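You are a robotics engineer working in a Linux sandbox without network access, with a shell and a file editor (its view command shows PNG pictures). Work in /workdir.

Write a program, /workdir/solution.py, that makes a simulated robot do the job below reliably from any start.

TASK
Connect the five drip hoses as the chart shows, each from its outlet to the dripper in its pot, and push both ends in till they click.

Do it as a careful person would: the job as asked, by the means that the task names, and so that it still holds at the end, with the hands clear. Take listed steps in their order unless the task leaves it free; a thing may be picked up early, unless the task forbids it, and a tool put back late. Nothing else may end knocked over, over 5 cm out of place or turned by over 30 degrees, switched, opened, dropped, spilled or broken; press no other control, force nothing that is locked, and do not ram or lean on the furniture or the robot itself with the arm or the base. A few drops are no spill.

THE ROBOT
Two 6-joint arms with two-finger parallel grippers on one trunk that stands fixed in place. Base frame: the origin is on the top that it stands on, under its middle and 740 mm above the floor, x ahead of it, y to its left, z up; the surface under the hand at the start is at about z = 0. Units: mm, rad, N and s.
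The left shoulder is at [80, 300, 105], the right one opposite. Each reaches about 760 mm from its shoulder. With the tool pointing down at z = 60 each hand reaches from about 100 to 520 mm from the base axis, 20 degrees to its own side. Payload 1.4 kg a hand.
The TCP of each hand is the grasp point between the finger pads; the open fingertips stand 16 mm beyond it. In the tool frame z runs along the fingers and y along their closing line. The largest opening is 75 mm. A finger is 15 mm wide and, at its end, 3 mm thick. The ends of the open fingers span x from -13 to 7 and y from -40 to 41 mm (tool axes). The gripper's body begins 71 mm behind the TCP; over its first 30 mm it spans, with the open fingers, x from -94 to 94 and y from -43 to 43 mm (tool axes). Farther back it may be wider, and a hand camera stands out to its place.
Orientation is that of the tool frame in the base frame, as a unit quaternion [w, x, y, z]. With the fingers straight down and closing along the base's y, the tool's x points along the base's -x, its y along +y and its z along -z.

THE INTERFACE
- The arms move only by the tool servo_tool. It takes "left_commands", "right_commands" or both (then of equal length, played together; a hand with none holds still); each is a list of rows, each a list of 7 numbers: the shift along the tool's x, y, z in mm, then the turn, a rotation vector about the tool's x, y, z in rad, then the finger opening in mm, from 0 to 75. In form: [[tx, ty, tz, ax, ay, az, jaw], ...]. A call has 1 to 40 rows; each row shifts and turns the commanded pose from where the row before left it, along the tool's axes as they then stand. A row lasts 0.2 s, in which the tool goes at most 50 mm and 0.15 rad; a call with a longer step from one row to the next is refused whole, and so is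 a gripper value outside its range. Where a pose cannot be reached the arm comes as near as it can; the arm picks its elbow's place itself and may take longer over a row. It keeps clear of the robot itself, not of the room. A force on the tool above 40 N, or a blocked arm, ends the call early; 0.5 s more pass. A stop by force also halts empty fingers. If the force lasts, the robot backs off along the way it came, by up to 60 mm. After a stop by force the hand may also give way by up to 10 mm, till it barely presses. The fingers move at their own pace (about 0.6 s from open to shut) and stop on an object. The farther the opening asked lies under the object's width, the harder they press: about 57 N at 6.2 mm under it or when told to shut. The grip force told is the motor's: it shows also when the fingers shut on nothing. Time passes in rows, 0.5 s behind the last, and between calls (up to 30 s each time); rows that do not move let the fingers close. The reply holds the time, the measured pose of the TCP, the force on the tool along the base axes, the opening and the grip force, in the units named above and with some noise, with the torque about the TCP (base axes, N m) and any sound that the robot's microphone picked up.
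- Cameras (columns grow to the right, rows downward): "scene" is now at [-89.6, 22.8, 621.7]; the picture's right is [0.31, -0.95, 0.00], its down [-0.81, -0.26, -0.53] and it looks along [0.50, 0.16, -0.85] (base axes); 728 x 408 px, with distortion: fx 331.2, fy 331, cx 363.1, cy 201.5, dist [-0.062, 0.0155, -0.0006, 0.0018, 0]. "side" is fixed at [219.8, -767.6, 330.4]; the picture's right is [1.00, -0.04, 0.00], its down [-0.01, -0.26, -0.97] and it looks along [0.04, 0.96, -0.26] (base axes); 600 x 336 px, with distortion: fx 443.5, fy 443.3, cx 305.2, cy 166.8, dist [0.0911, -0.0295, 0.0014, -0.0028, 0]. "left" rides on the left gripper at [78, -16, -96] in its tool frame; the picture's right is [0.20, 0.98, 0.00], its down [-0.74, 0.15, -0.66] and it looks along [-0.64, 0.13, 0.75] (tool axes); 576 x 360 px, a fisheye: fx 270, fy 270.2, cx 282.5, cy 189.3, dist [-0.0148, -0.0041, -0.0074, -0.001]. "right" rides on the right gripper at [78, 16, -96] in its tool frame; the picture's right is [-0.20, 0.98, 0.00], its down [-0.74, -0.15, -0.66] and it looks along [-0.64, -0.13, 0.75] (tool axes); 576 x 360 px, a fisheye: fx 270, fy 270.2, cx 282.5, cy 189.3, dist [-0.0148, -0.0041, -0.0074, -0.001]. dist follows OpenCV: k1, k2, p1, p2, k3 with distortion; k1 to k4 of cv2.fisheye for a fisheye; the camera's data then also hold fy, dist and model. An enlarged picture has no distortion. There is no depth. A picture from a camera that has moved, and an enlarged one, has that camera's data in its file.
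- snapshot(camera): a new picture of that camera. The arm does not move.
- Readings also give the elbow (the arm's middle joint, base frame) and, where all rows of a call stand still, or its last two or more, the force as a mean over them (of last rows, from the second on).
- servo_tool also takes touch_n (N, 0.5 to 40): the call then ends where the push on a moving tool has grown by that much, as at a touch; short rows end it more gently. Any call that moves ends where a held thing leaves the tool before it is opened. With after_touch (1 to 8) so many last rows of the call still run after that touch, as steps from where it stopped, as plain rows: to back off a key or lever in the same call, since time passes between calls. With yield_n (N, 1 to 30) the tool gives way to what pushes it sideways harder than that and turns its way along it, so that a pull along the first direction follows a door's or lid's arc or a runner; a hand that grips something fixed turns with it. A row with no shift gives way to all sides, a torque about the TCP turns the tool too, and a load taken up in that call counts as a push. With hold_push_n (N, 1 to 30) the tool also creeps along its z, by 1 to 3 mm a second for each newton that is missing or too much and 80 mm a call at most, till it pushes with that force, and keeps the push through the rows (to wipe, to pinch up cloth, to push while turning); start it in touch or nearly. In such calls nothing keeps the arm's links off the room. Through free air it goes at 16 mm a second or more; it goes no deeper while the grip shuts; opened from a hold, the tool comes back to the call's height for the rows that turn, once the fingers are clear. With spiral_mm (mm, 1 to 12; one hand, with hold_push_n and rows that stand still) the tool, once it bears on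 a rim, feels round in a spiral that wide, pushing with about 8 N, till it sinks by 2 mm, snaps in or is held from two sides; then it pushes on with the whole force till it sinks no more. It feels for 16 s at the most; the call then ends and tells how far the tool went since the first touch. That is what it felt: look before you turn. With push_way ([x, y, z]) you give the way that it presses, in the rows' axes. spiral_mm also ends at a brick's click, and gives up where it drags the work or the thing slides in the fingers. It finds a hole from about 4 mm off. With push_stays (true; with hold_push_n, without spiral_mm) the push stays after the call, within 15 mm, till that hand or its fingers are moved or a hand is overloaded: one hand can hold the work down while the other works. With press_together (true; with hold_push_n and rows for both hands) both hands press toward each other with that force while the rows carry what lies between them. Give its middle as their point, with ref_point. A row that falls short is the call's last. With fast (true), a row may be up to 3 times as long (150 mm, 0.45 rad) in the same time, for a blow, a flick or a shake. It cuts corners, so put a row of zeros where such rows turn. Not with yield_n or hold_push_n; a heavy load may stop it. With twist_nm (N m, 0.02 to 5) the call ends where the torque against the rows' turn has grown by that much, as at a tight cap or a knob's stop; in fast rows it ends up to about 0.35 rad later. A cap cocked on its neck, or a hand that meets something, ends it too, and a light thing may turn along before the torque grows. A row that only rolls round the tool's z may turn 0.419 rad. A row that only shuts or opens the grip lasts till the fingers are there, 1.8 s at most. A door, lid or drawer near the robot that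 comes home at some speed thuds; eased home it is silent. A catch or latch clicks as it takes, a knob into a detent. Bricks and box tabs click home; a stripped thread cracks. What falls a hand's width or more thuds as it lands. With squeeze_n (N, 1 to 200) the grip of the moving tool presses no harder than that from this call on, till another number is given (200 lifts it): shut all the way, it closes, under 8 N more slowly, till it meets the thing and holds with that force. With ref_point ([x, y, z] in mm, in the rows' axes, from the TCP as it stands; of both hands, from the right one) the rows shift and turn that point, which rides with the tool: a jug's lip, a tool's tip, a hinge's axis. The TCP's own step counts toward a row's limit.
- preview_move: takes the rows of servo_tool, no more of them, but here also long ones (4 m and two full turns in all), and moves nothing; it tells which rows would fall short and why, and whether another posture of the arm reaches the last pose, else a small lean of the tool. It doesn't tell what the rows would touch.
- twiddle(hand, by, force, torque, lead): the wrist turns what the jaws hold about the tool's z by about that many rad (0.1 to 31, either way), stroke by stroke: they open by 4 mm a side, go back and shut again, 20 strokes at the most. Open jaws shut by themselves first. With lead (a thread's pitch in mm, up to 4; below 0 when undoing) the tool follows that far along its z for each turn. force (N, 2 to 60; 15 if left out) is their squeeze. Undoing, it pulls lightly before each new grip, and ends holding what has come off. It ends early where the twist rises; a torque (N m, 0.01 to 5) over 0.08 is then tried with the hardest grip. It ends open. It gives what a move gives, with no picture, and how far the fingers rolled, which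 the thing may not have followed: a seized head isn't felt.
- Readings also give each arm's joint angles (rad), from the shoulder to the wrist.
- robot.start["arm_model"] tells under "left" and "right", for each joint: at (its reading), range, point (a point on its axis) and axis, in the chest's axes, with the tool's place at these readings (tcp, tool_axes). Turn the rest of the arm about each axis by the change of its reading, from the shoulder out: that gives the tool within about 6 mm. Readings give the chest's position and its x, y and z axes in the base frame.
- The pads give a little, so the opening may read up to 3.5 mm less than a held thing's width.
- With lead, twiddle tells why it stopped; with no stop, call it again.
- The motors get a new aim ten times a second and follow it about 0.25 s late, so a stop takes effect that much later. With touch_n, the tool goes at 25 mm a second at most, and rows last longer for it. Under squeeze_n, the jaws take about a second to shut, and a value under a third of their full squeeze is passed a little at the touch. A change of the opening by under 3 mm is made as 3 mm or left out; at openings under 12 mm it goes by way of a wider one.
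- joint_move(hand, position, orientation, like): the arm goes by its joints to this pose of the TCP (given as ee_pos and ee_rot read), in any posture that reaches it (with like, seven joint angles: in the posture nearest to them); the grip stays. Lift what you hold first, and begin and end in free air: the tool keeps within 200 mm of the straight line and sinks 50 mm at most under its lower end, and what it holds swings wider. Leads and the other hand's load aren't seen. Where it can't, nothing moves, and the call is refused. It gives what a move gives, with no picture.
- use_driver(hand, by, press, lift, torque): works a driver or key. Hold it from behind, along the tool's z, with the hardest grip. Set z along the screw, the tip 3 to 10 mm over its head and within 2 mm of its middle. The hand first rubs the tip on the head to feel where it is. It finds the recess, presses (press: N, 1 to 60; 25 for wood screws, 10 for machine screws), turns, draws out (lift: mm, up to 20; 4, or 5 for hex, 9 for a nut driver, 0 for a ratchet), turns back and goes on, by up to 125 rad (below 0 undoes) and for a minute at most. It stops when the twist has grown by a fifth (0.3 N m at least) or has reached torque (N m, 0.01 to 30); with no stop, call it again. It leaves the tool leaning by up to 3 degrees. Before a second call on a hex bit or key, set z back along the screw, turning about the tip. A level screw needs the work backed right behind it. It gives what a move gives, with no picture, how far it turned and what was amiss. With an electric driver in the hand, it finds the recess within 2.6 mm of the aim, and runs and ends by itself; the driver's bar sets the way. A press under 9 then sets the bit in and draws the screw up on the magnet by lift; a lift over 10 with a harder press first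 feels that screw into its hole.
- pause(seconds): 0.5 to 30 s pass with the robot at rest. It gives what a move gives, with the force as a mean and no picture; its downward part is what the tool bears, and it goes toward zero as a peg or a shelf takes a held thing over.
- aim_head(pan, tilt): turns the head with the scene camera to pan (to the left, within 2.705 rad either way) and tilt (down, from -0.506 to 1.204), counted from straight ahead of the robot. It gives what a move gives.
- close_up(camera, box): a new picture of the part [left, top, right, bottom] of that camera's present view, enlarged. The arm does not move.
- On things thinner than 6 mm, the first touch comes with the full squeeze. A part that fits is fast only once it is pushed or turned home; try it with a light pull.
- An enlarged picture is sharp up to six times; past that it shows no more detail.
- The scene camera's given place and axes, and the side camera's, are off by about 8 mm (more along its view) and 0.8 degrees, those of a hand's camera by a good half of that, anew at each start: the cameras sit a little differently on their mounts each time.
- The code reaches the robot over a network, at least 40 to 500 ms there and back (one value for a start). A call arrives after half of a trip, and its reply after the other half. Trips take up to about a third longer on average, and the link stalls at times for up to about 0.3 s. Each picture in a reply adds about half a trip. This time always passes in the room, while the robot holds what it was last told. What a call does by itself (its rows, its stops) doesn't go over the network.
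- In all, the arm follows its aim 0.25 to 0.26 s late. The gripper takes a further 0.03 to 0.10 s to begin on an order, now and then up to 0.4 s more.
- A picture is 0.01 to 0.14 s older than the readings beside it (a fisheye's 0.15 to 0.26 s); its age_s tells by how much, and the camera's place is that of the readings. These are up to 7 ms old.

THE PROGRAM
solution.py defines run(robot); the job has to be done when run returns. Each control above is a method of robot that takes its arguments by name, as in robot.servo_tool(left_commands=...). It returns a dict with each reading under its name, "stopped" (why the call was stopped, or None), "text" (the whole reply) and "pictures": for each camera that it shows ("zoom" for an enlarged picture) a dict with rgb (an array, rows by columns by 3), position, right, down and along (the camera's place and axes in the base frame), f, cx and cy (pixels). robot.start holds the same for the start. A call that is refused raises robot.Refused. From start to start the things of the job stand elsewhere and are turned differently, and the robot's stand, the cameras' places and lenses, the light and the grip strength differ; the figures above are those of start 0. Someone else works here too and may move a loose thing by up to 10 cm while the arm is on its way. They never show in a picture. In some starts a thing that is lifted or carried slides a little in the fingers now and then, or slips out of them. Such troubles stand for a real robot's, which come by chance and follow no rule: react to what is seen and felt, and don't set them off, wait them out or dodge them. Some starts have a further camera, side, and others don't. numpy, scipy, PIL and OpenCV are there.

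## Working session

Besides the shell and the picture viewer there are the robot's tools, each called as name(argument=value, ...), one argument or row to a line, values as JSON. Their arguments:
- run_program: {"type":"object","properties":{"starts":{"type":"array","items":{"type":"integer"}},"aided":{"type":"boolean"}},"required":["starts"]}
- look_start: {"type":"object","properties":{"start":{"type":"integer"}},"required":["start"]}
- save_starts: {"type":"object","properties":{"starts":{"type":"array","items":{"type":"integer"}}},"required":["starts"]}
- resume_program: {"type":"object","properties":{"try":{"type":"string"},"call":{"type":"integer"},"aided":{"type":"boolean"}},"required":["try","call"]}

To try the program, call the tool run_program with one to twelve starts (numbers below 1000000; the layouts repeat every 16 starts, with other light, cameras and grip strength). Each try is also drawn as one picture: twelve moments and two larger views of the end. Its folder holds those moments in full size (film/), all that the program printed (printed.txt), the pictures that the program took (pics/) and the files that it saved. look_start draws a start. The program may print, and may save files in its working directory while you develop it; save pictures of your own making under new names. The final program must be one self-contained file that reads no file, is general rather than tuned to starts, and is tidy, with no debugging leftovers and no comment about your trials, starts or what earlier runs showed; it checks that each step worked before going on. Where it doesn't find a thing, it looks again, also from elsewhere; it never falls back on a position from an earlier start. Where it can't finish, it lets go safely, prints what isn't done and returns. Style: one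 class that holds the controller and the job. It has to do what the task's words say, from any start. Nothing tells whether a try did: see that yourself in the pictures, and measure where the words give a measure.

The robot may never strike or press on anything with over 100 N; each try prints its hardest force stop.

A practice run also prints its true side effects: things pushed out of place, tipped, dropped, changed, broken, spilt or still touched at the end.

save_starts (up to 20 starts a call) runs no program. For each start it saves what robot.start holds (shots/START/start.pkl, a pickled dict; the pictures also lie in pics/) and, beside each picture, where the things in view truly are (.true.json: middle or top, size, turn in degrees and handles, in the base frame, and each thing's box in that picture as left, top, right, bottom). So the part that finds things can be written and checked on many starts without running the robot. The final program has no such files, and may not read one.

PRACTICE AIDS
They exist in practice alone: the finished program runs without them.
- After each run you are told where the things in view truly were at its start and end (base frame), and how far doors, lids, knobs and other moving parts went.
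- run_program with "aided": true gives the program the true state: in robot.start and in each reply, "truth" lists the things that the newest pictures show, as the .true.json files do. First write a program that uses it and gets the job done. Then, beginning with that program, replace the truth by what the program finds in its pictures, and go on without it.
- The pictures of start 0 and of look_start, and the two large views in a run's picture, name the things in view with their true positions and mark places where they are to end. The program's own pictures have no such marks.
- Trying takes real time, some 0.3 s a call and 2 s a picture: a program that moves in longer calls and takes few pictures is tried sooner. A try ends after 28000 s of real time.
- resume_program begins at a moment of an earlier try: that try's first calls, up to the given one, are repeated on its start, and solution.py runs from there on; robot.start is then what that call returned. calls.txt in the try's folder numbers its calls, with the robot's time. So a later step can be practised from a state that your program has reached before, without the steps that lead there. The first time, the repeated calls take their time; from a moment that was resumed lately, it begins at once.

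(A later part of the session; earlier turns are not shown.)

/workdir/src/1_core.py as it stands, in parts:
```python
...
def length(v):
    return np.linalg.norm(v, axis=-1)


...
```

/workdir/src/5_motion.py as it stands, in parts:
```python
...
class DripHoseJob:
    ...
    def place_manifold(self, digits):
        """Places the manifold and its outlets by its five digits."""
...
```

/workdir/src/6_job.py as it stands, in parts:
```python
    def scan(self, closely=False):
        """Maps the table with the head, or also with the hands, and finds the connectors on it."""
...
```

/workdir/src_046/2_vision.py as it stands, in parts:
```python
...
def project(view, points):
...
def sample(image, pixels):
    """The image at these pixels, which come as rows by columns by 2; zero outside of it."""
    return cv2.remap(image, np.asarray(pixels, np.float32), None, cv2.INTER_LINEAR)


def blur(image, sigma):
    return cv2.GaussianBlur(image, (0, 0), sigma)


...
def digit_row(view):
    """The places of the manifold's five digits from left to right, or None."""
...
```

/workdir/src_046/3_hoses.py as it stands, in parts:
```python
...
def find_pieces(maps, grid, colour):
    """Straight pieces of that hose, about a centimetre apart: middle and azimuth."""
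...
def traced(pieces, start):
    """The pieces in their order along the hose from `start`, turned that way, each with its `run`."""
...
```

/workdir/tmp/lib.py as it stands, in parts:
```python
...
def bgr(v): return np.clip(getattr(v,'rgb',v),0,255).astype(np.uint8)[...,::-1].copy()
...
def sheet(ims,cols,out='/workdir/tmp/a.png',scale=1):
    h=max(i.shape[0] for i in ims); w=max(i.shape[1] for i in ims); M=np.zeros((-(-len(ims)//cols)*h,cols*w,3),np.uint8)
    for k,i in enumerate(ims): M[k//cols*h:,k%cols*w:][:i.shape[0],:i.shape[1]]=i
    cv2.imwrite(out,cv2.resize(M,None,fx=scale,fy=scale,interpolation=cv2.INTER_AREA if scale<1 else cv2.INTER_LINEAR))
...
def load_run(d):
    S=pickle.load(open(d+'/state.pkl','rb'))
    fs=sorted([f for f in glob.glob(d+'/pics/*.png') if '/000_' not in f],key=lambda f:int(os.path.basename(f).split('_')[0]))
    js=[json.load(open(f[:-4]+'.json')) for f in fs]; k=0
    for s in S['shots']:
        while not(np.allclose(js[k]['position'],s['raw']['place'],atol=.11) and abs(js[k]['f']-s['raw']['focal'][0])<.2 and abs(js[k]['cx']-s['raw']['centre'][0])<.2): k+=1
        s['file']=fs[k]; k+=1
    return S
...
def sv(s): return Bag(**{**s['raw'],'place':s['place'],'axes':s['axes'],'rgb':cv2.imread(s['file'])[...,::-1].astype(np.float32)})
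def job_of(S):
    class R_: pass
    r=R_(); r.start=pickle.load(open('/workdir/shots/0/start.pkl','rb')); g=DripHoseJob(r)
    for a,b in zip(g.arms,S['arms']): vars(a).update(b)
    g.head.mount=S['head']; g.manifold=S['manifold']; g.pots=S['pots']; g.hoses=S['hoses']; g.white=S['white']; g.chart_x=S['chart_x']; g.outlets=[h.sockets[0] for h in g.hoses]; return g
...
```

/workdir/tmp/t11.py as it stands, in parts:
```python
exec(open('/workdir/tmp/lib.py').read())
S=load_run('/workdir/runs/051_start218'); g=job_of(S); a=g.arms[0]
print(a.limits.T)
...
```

View /workdir/tmp/a.png

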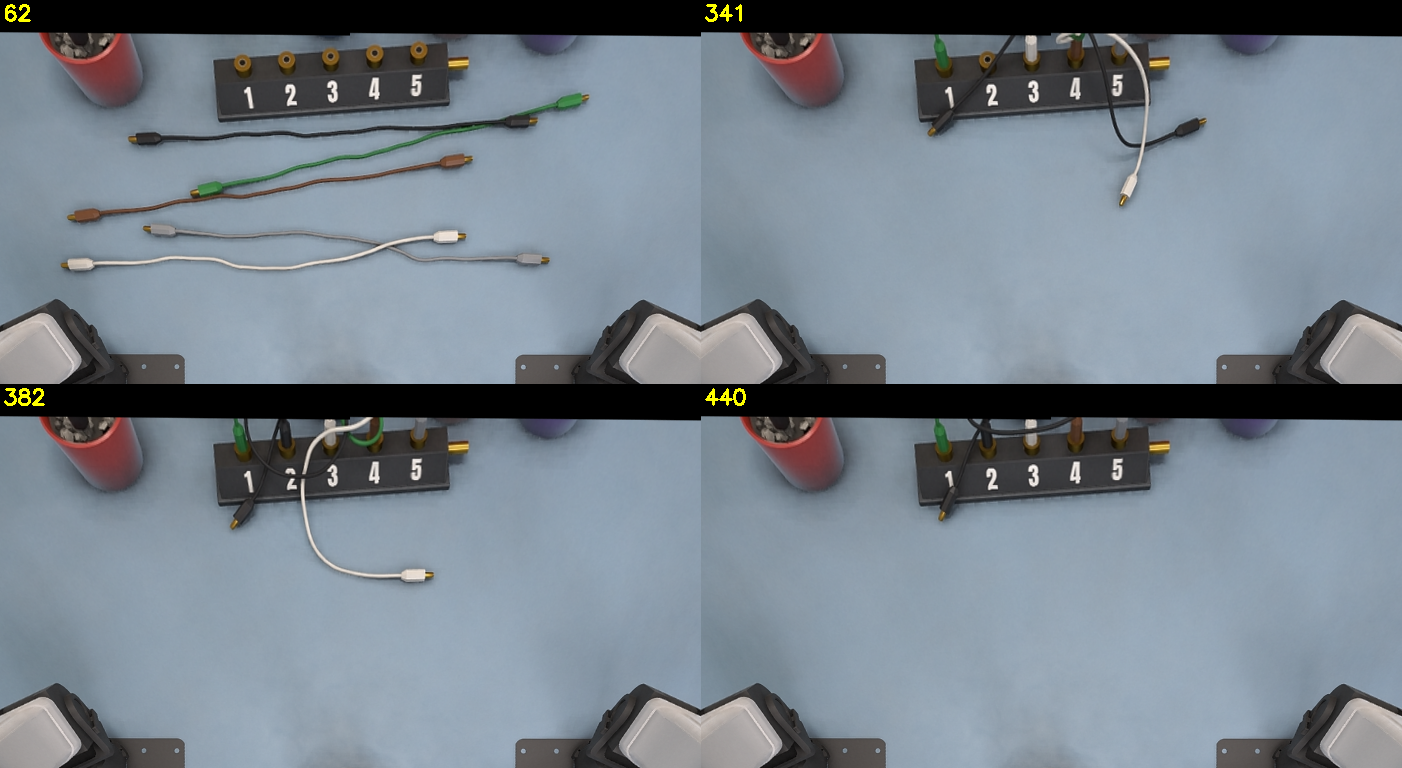

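```bash
cd /workdir && cat > tmp/t12.py <<'P'
exec(open('/workdir/tmp/lib.py').read())
def covered(maps, grid, colour, chain):
    others = np.max([maps[name] for name in maps if name != colour], 0)
    line = np.vstack([np.linspace(a.middle, b.middle, int(length(b.middle - a.middle)) + 1) for a, b in zip(chain, chain[1:])])
    pixels = (line - grid[0, 0])[None, :, 1::-1]
    v=(sample(others, pixels) - sample(maps[colour], pixels))[0]
    return line,v
ims=[]
for name in sys.argv[1].split(','):
    r=sorted(glob.glob('/workdir/runs/'+name+'*'))[-1]; S=load_run(r); g=job_of(S); g.say=lambda *a:0
    L=[s for s in S['shots'] if s['tag']=='table' and s['zoom']]
    V=[sv(s) for s in L[1:3]]; views=iter(V); g.look=lambda *a:next(views); g.park=lambda a:0; g.find_manifold=lambda:0; g.check_sockets=lambda s:0
    g.place_manifold(digit_row(sv(L[0])))
    for h in g.hoses:
        h.snag=None
        for x in h.sockets: x.plugged=x.taken=False
    g.scan(); out=name
    i=[sample(v.rgb,project(v,g.grid)) for v in V]; im=bgr(np.where(g.grid[...,1:2]<0,i[0],i[1]))
    for h in g.hoses:
        P=find_pieces(g.maps,g.grid,h.colour); ch=[*h.ends[:1],*traced(P,(h.ends+P)[0].middle),*h.ends[1:]]
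        line,v=covered(g.maps,g.grid,h.colour,ch); out+=' %s %d/%d(%d)'%(h.colour,(v>.3).sum(),(v>.7).sum(),len(v))
        for p in line[v>.3]: im[tuple(np.int32(p-g.grid[0,0]+.5)[:2])]=(0,0,255)
    print(out); im=im[20:400,80:-80][::-1,::-1].copy(); cv2.putText(im,name,(3,20),0,.6,(0,255,255),2); ims.append(im)
sheet(ims,2)
P
python3 tmp/t12.py 051_start208,051_start209,051_start210,046_start195,051_start212,042_start181,046_start198,046_start199
```

```text
051_start208 green 0/0(471) black 36/35(528) white 18/16(451) brown 0/0(469) grey 50/45(567)
051_start209 green 0/0(477) black 49/31(634) white 0/0(472) brown 5/4(470) grey 71/42(1452)
051_start210 green 0/0(469) black 44/41(452) white 22/19(467) brown 0/0(470) grey 0/0(468)
046_start195 green 0/0(474) black 69/57(539) white 80/64(466) brown 0/0(466) grey 213/194(1504)
051_start212 green 0/0(470) black 0/0(471) white 3/1(475) brown 0/0(471) grey 3/3(468)
042_start181 green 7/5(474) black 140/124(1069) white 0/0(475) brown 39/29(470) grey 0/0(487)
046_start198 green 4/4(470) black 54/52(526) white 0/0(476) brown 35/35(471) grey 90/85(760)
046_start199 green 0/0(467) black 199/171(624) white 1/0(478) brown 20/17(469) grey 9/6(611)
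```

View /workdir/tmp/a.png

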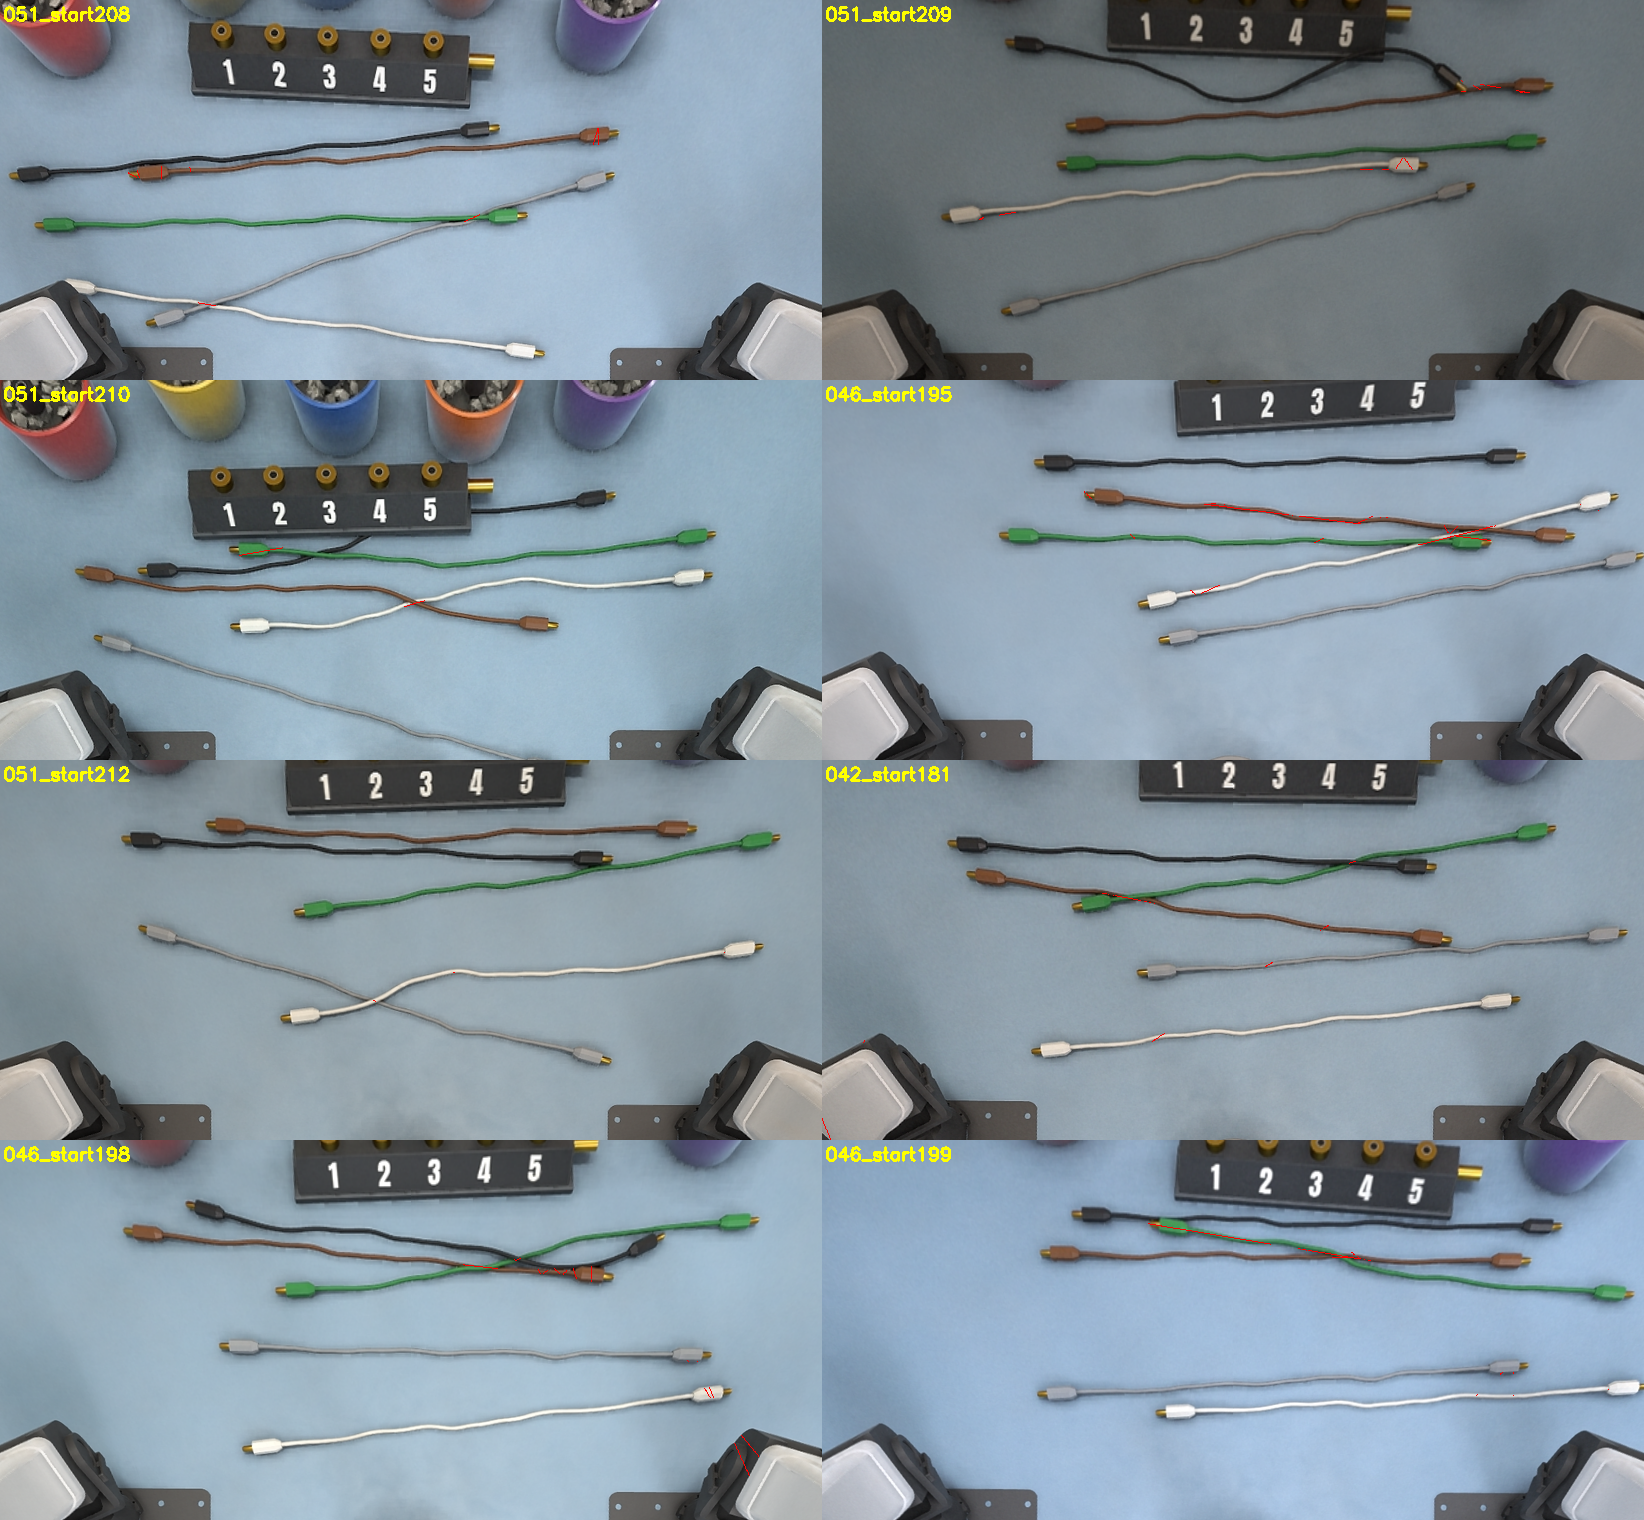

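```bash
cd /workdir && cat > tmp/t12.py <<'P'
exec(open('/workdir/tmp/lib.py').read())
from scipy.sparse import diags
from scipy.sparse.csgraph import dijkstra
def covered(maps, grid, ends):
    own = maps[ends[0].colour]
    other = np.max([image for image in maps.values() if image is not own], 0)
    cost = (1 + 8 * blur(np.clip(1 - own + other, 0, 1), 1.0) + 20 * (1 - np.maximum(own, other))).ravel()
    width = own.shape[1]
    strides = {1: 1, width: 1, width - 1: 1.41, width + 1: 1.41}
    graph = diags([(cost[:-i] + cost[i:]) * size / 2 for i, size in strides.items()], list(strides))
    spots = [int(np.int32(end.middle - grid[0, 0]) @ (width, 1, 0)) for end in ends]
    totals, before = dijkstra(graph, False, spots[0], True, limit=4000)
    path = spots[1:] or [np.argmax(5 * length(grid - ends[0].middle).ravel() - totals)]
    while before[path[-1]] >= 0:
        path.append(before[path[-1]])
    return grid.reshape(-1,3)[path],(other - own).ravel()[path],totals[path[0]]
ims=[]
for name in sys.argv[1].split(','):
    r=sorted(glob.glob('/workdir/runs/'+name+'*'))[-1]; S=load_run(r); g=job_of(S); g.say=lambda *a:0
    L=[s for s in S['shots'] if s['tag']=='table' and s['zoom']]
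    V=[sv(s) for s in L[1:3]]; views=iter(V); g.look=lambda *a:next(views); g.park=lambda a:0; g.find_manifold=lambda:0; g.check_sockets=lambda s:0
    g.place_manifold(digit_row(sv(L[0])))
    for h in g.hoses:
        h.snag=None
        for x in h.sockets: x.plugged=x.taken=False
    g.scan(); out=name
    i=[sample(v.rgb,project(v,g.grid)) for v in V]; im=bgr(np.where(g.grid[...,1:2]<0,i[0],i[1])); t=time.time()
    for h in g.hoses:
        line,v,c=covered(g.maps,g.grid,h.ends); out+=' %s %d/%d(%d %.0f)'%(h.colour,(v>.3).sum(),(v>.7).sum(),len(v),c)
        for p in line[v>.3]: cv2.circle(im,tuple(np.int32(p-g.grid[0,0]+.5)[1::-1].tolist()),1,(0,0,255),-1)
    print(out,'%.1fs'%(time.time()-t)); im=im[20:400,80:-80][::-1,::-1].copy(); cv2.putText(im,name,(3,20),0,.6,(0,255,255),2); ims.append(im)
sheet(ims[-6:],2)
P
python3 tmp/t12.py 051_start208,051_start209,051_start210,046_start195,051_start212,042_start181,046_start198,046_start199,042_start177,042_start179,046_start194,046_start200,051_start216,046_start201,051_start218,041_start109,041_start126,023_start156;  awk -F'[][ ]' '($2>=130 && $2<=167)||($2>=445&&$2<=470)' runs/051_start208/log.txt | grep push | cut -c1-130; grep "SNAP\|snap" -A1 runs/051_start208/log.txt | grep push | cut -c1-130
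```

```text
051_start208 green 0/0(458 521) black 0/0(456 839) white 38/37(608 2531) brown 0/0(455 730) grey 14/14(435 993) 0.6s
051_start209 green 0/0(454 544) black 0/0(430 1799) white 0/0(452 1341) brown 5/5(452 958) grey 0/0(440 711) 0.5s
051_start210 green 0/0(452 516) black 146/145(489 3301) white 12/12(448 1600) brown 0/0(447 739) grey 0/0(436 856) 0.5s
046_start195 green 0/0(457 513) black 0/0(457 1000) white 81/80(446 2063) brown 0/0(455 756) grey 0/0(451 773) 0.5s
051_start212 green 0/0(451 520) black 0/0(455 637) white 1/1(448 1538) brown 0/0(456 737) grey 4/4(439 909) 0.5s
042_start181 green 5/5(449 589) black 0/0(453 741) white 1/1(454 1592) brown 24/24(451 1013) grey 0/0(456 810) 0.5s
046_start198 green 5/5(448 575) black 0/0(447 1101) white 0/0(455 1679) brown 31/31(454 1101) grey 0/0(458 785) 0.5s
046_start199 green 0/0(448 538) black 184/182(481 3444) white 1/0(457 1529) brown 16/16(455 1333) grey 0/0(455 812) 0.5s
042_start177 green 0/0(455 570) black 16/16(448 3453) white 0/0(454 1333) brown 7/6(453 1195) grey 0/0(443 755) 0.5s
042_start179 green 0/0(457 537) black 0/0(457 1657) white 84/84(445 2063) brown 0/0(456 894) grey 0/0(451 773) 0.5s
046_start194 green 0/0(452 528) black 13/13(447 2524) white 15/15(448 1774) brown 0/0(449 772) grey 0/0(438 804) 0.5s
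046_start200 green 35/35(442 909) black 0/0(455 3082) white 0/0(451 1421) brown 0/0(451 1062) grey 2/2(452 861) 0.5s
051_start216 green 31/30(444 841) black 0/0(455 780) white 0/0(450 1316) brown 0/0(452 791) grey 3/2(453 860) 0.5s
046_start201 green 7/7(445 622) black 8/8(454 1211) white 0/0(445 1663) brown 0/0(440 786) grey 16/16(452 1003) 0.5s
051_start218 green 0/0(451 525) black 0/0(454 689) white 21/19(604 2315) brown 0/0(456 744) grey 27/27(441 1066) 0.5s
041_start109 green 7/7(446 661) black 0/0(453 637) white 0/0(443 1877) brown 0/0(447 932) grey 0/0(453 730) 0.5s
041_start126 green 0/0(446 520) black 0/0(448 3650) white 14/14(452 1532) brown 0/0(453 952) grey 48/48(456 1173) 0.5s
[136 238] push 16 1 0  off [-4.3 -0.4 -4.6] w 11.0 F [1.9, -1.2, 13.8]
[137 241] push 28 2 0  off [-4.8 -0.5 -6.7] w 11.0 F [0.9, 0.2, 15.1]
[138 243] push 30 4.5 0  off [-4.6 -0.5 -7.2] w 11.0 F [1.1, -1.1, 15.3]
[139 246] push 30 7 0  off [-4.5 -0.6 -7.6] w 11.0 F [3.9, -0.9, 14.9]
[141 249] push 32 3 0 [(2, [378.0, 130.0, 56.0])] off [-4.3  0.1 -7.6] w 11.0 F [-0.7, 1.1, 13.2]
[143 252] push 32 0 0 [(1, [379.0, 129.0, 56.0])] off [-4.2 -0.5 -7.2] w 11.0 F [-0.7, 1.7, 13.0]
[145 256] push 32 -2.5 0 [(3, [380.0, 129.0, 55.0])] off [-3.6  0.5 -7.3] w 11.0 F [-1.0, 0.4, 13.4]
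[147 259] push 32 0 3 [(3, [379.0, 129.0, 55.0])] off [-4.6 -1.  -7.5] w 11.0 F [1.9, 0.3, 14.1]
[149 262] push 32 3.5 3 [(3, [378.0, 129.0, 55.0])] off [-4.6 -1.2 -8. ] w 11.0 F [0.6, 0.5, 14.3]
[151 266] push 32 7 3 [(5, [378.0, 129.0, 55.0])] off [-4.6 -1.  -8.9] w 11.0 F [4.3, -1.1, 16.0]
[153 269] push 32 9.5 0 [(5, [378.0, 130.0, 55.0])] off [-3.6 -1.  -9. ] w 11.0 F [6.6, -1.9, 14.1]
[155 273] push 32 6 -3 [(3, [379.0, 130.0, 55.0])] off [-2.7 -0.1 -8.4] w 11.0 F [1.8, -1.2, 14.1]
[157 277] push 32 2.5 -3 [(3, [380.0, 130.0, 55.0])] off [-2.5 -0.3 -8.5] w 11.0 F [-0.4, -0.8, 13.0]
[159 280] push 32 -1 -3 [(5, [380.0, 130.0, 55.0])] off [-2.5  0.4 -8.1] w 11.0 F [0.6, -0.3, 12.4]
[161 284] push 37 -2 0 [(5, [380.0, 129.0, 55.0])] off [-3.8 -0.9 -7.8] w 11.0 F [-1.7, 1.6, 13.5]
[163 288] push 37 1.5 0 [(1, [380.0, 129.0, 55.0])] off [-3.8 -1.  -8.1] w 11.0 F [3.2, -2.1, 15.3]
[165 291] push 37 4 0 [(1, [379.0, 130.0, 55.0])] off [-3.8 -0.6 -8.6] w 11.0 F [1.1, 0.4, 13.0]
[167 296] push 37 7 0 [(4, [378.0, 130.0, 55.0])] off [-4.1 -0.8 -9.1] w 11.0 F [4.5, -2.8, 15.9]
[445 800] push 16 1 0  off [-4.2 -1.2 -4.2] w 12.0 F [2.0, 2.4, 15.5]
[446 803] push 28 2 0  off [-5.7 -1.3 -5.6] w 12.0 F [1.4, 2.5, 18.0]
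[447 806] push 30 4.5 0  off [-6.6 -1.2 -5.8] w 12.0 F [1.6, 1.6, 17.7]
[448 809] push 30 7 0  off [-7.2 -1.6 -6.5] w 12.0 F [2.2, 2.3, 16.6]
[450 811] push 32 3 0 [(2, [379.0, 130.0, 55.0])] off [-1.4  0.9 -0.8] w 12.0 F [0.9, 2.3, 4.3]
[452 814] push 32 0 0 [(3, [379.0, 130.0, 55.0])] off [-0.9  1.4 -1.2] w 12.0 F [1.7, 3.6, 4.8]
[454 818] push 32 -2.5 0 [(4, [379.0, 130.0, 54.0])] off [-0.9  1.4 -1.1] w 12.0 F [2.0, 3.6, 4.8]
[456 822] push 32 0 3 [(1, [379.0, 130.0, 55.0])] off [-0.6  0.4 -1.2] w 12.0 F [-0.7, -1.3, 3.0]
[458 825] push 32 3.5 3 [(2, [379.0, 129.0, 55.0])] off [-1.6  0.7 -1.1] w 12.0 F [-0.1, 2.1, 2.8]
[460 829] push 32 7 3 [(4, [379.0, 129.0, 55.0])] off [-2.5  0.9 -0.9] w 12.0 F [0.6, -0.1, 2.3]
[462 832] push 32 9.5 0 [(4, [378.0, 129.0, 55.0])] off [-2.3  1.  -0.8] w 12.0 F [-0.1, -1.5, 3.6]
[464 836] push 32 6 -3 [(3, [378.0, 130.0, 54.0])] off [-2.   1.7 -1.3] w 12.0 F [1.3, 3.0, 4.3]
[466 840] push 32 2.5 -3 [(4, [379.0, 130.0, 54.0])] off [-1.1  1.7 -1.4] w 12.0 F [1.6, 2.0, 5.3]
[468 844] push 32 -1 -3 [(4, [379.0, 130.0, 54.0])] off [-0.7  1.  -1.3] w 12.0 F [1.6, 3.2, 5.8]
[470 847] push 37 -2 0 [(3, [379.0, 130.0, 53.0])] off [-0.4  0.4 -2.8] w 12.0 F [1.1, 1.3, 4.6]
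[96 170] push 28 2 0  off [ -5.6   0.3 -11.2] w 11.0 F [0.1, 0.4, 13.3]
[206 368] push 30 4.5 0  off [-4.1  0.4 -9.5] w 11.0 F [1.3, -1.4, 13.9]
[297 532] push 32 3 0 [(3, [381.0, 180.0, 53.0])] off [-3.8 -0.8 -8.8] w 11.0 F [-0.6, 1.0, 13.1]
[336 603] push 30 7 0  off [ -6.   -0.2 -11.7] w 11.0 F [1.5, 3.3, 14.7]
[470 847] push 37 -2 0 [(3, [379.0, 130.0, 53.0])] off [-0.4  0.4 -2.8] w 12.0 F [1.1, 1.3, 4.6]
[530 953] push 28 2 0  off [-5.  -1.7 -9.7] w 11.0 F [1.3, -0.8, 14.3]
[596 1069] push 30 7 0  off [-4.5  1.9 -9.9] w 11.0 F [2.4, -0.6, 13.1]
[683 1230] push 28 2 0  off [ -5.9  -1.5 -10.1] w 11.0 F [0.4, 0.0, 15.9]
[767 1395] push 32 3 0 [(3, [378.0, 79.0, 53.0])] off [ -4.7   0.5 -10.6] w 11.0 F [-1.8, 0.0, 11.7]
[804 1459] push 28 2 0  off [-4.3 -0.8 -9.9] w 11.0 F [3.3, 2.2, 15.0]Traceback (most recent call last):
  File "/workdir/tmp/t12.py", line 26, in <module>
    g.scan(); out=name
    ~~~~~~^^
  File "SRC", line 1110, in scan
  File "/workdir/tmp/t12.py", line 21, in <lambda>
    V=[sv(s) for s in L[1:3]]; views=iter(V); g.look=lambda *a:next(views); g.park=lambda a:0; g.find_manifold=lambda:0; g.check_sockets=lambda s:0
                                                               ~~~~^^^^^^^
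StopIteration
```

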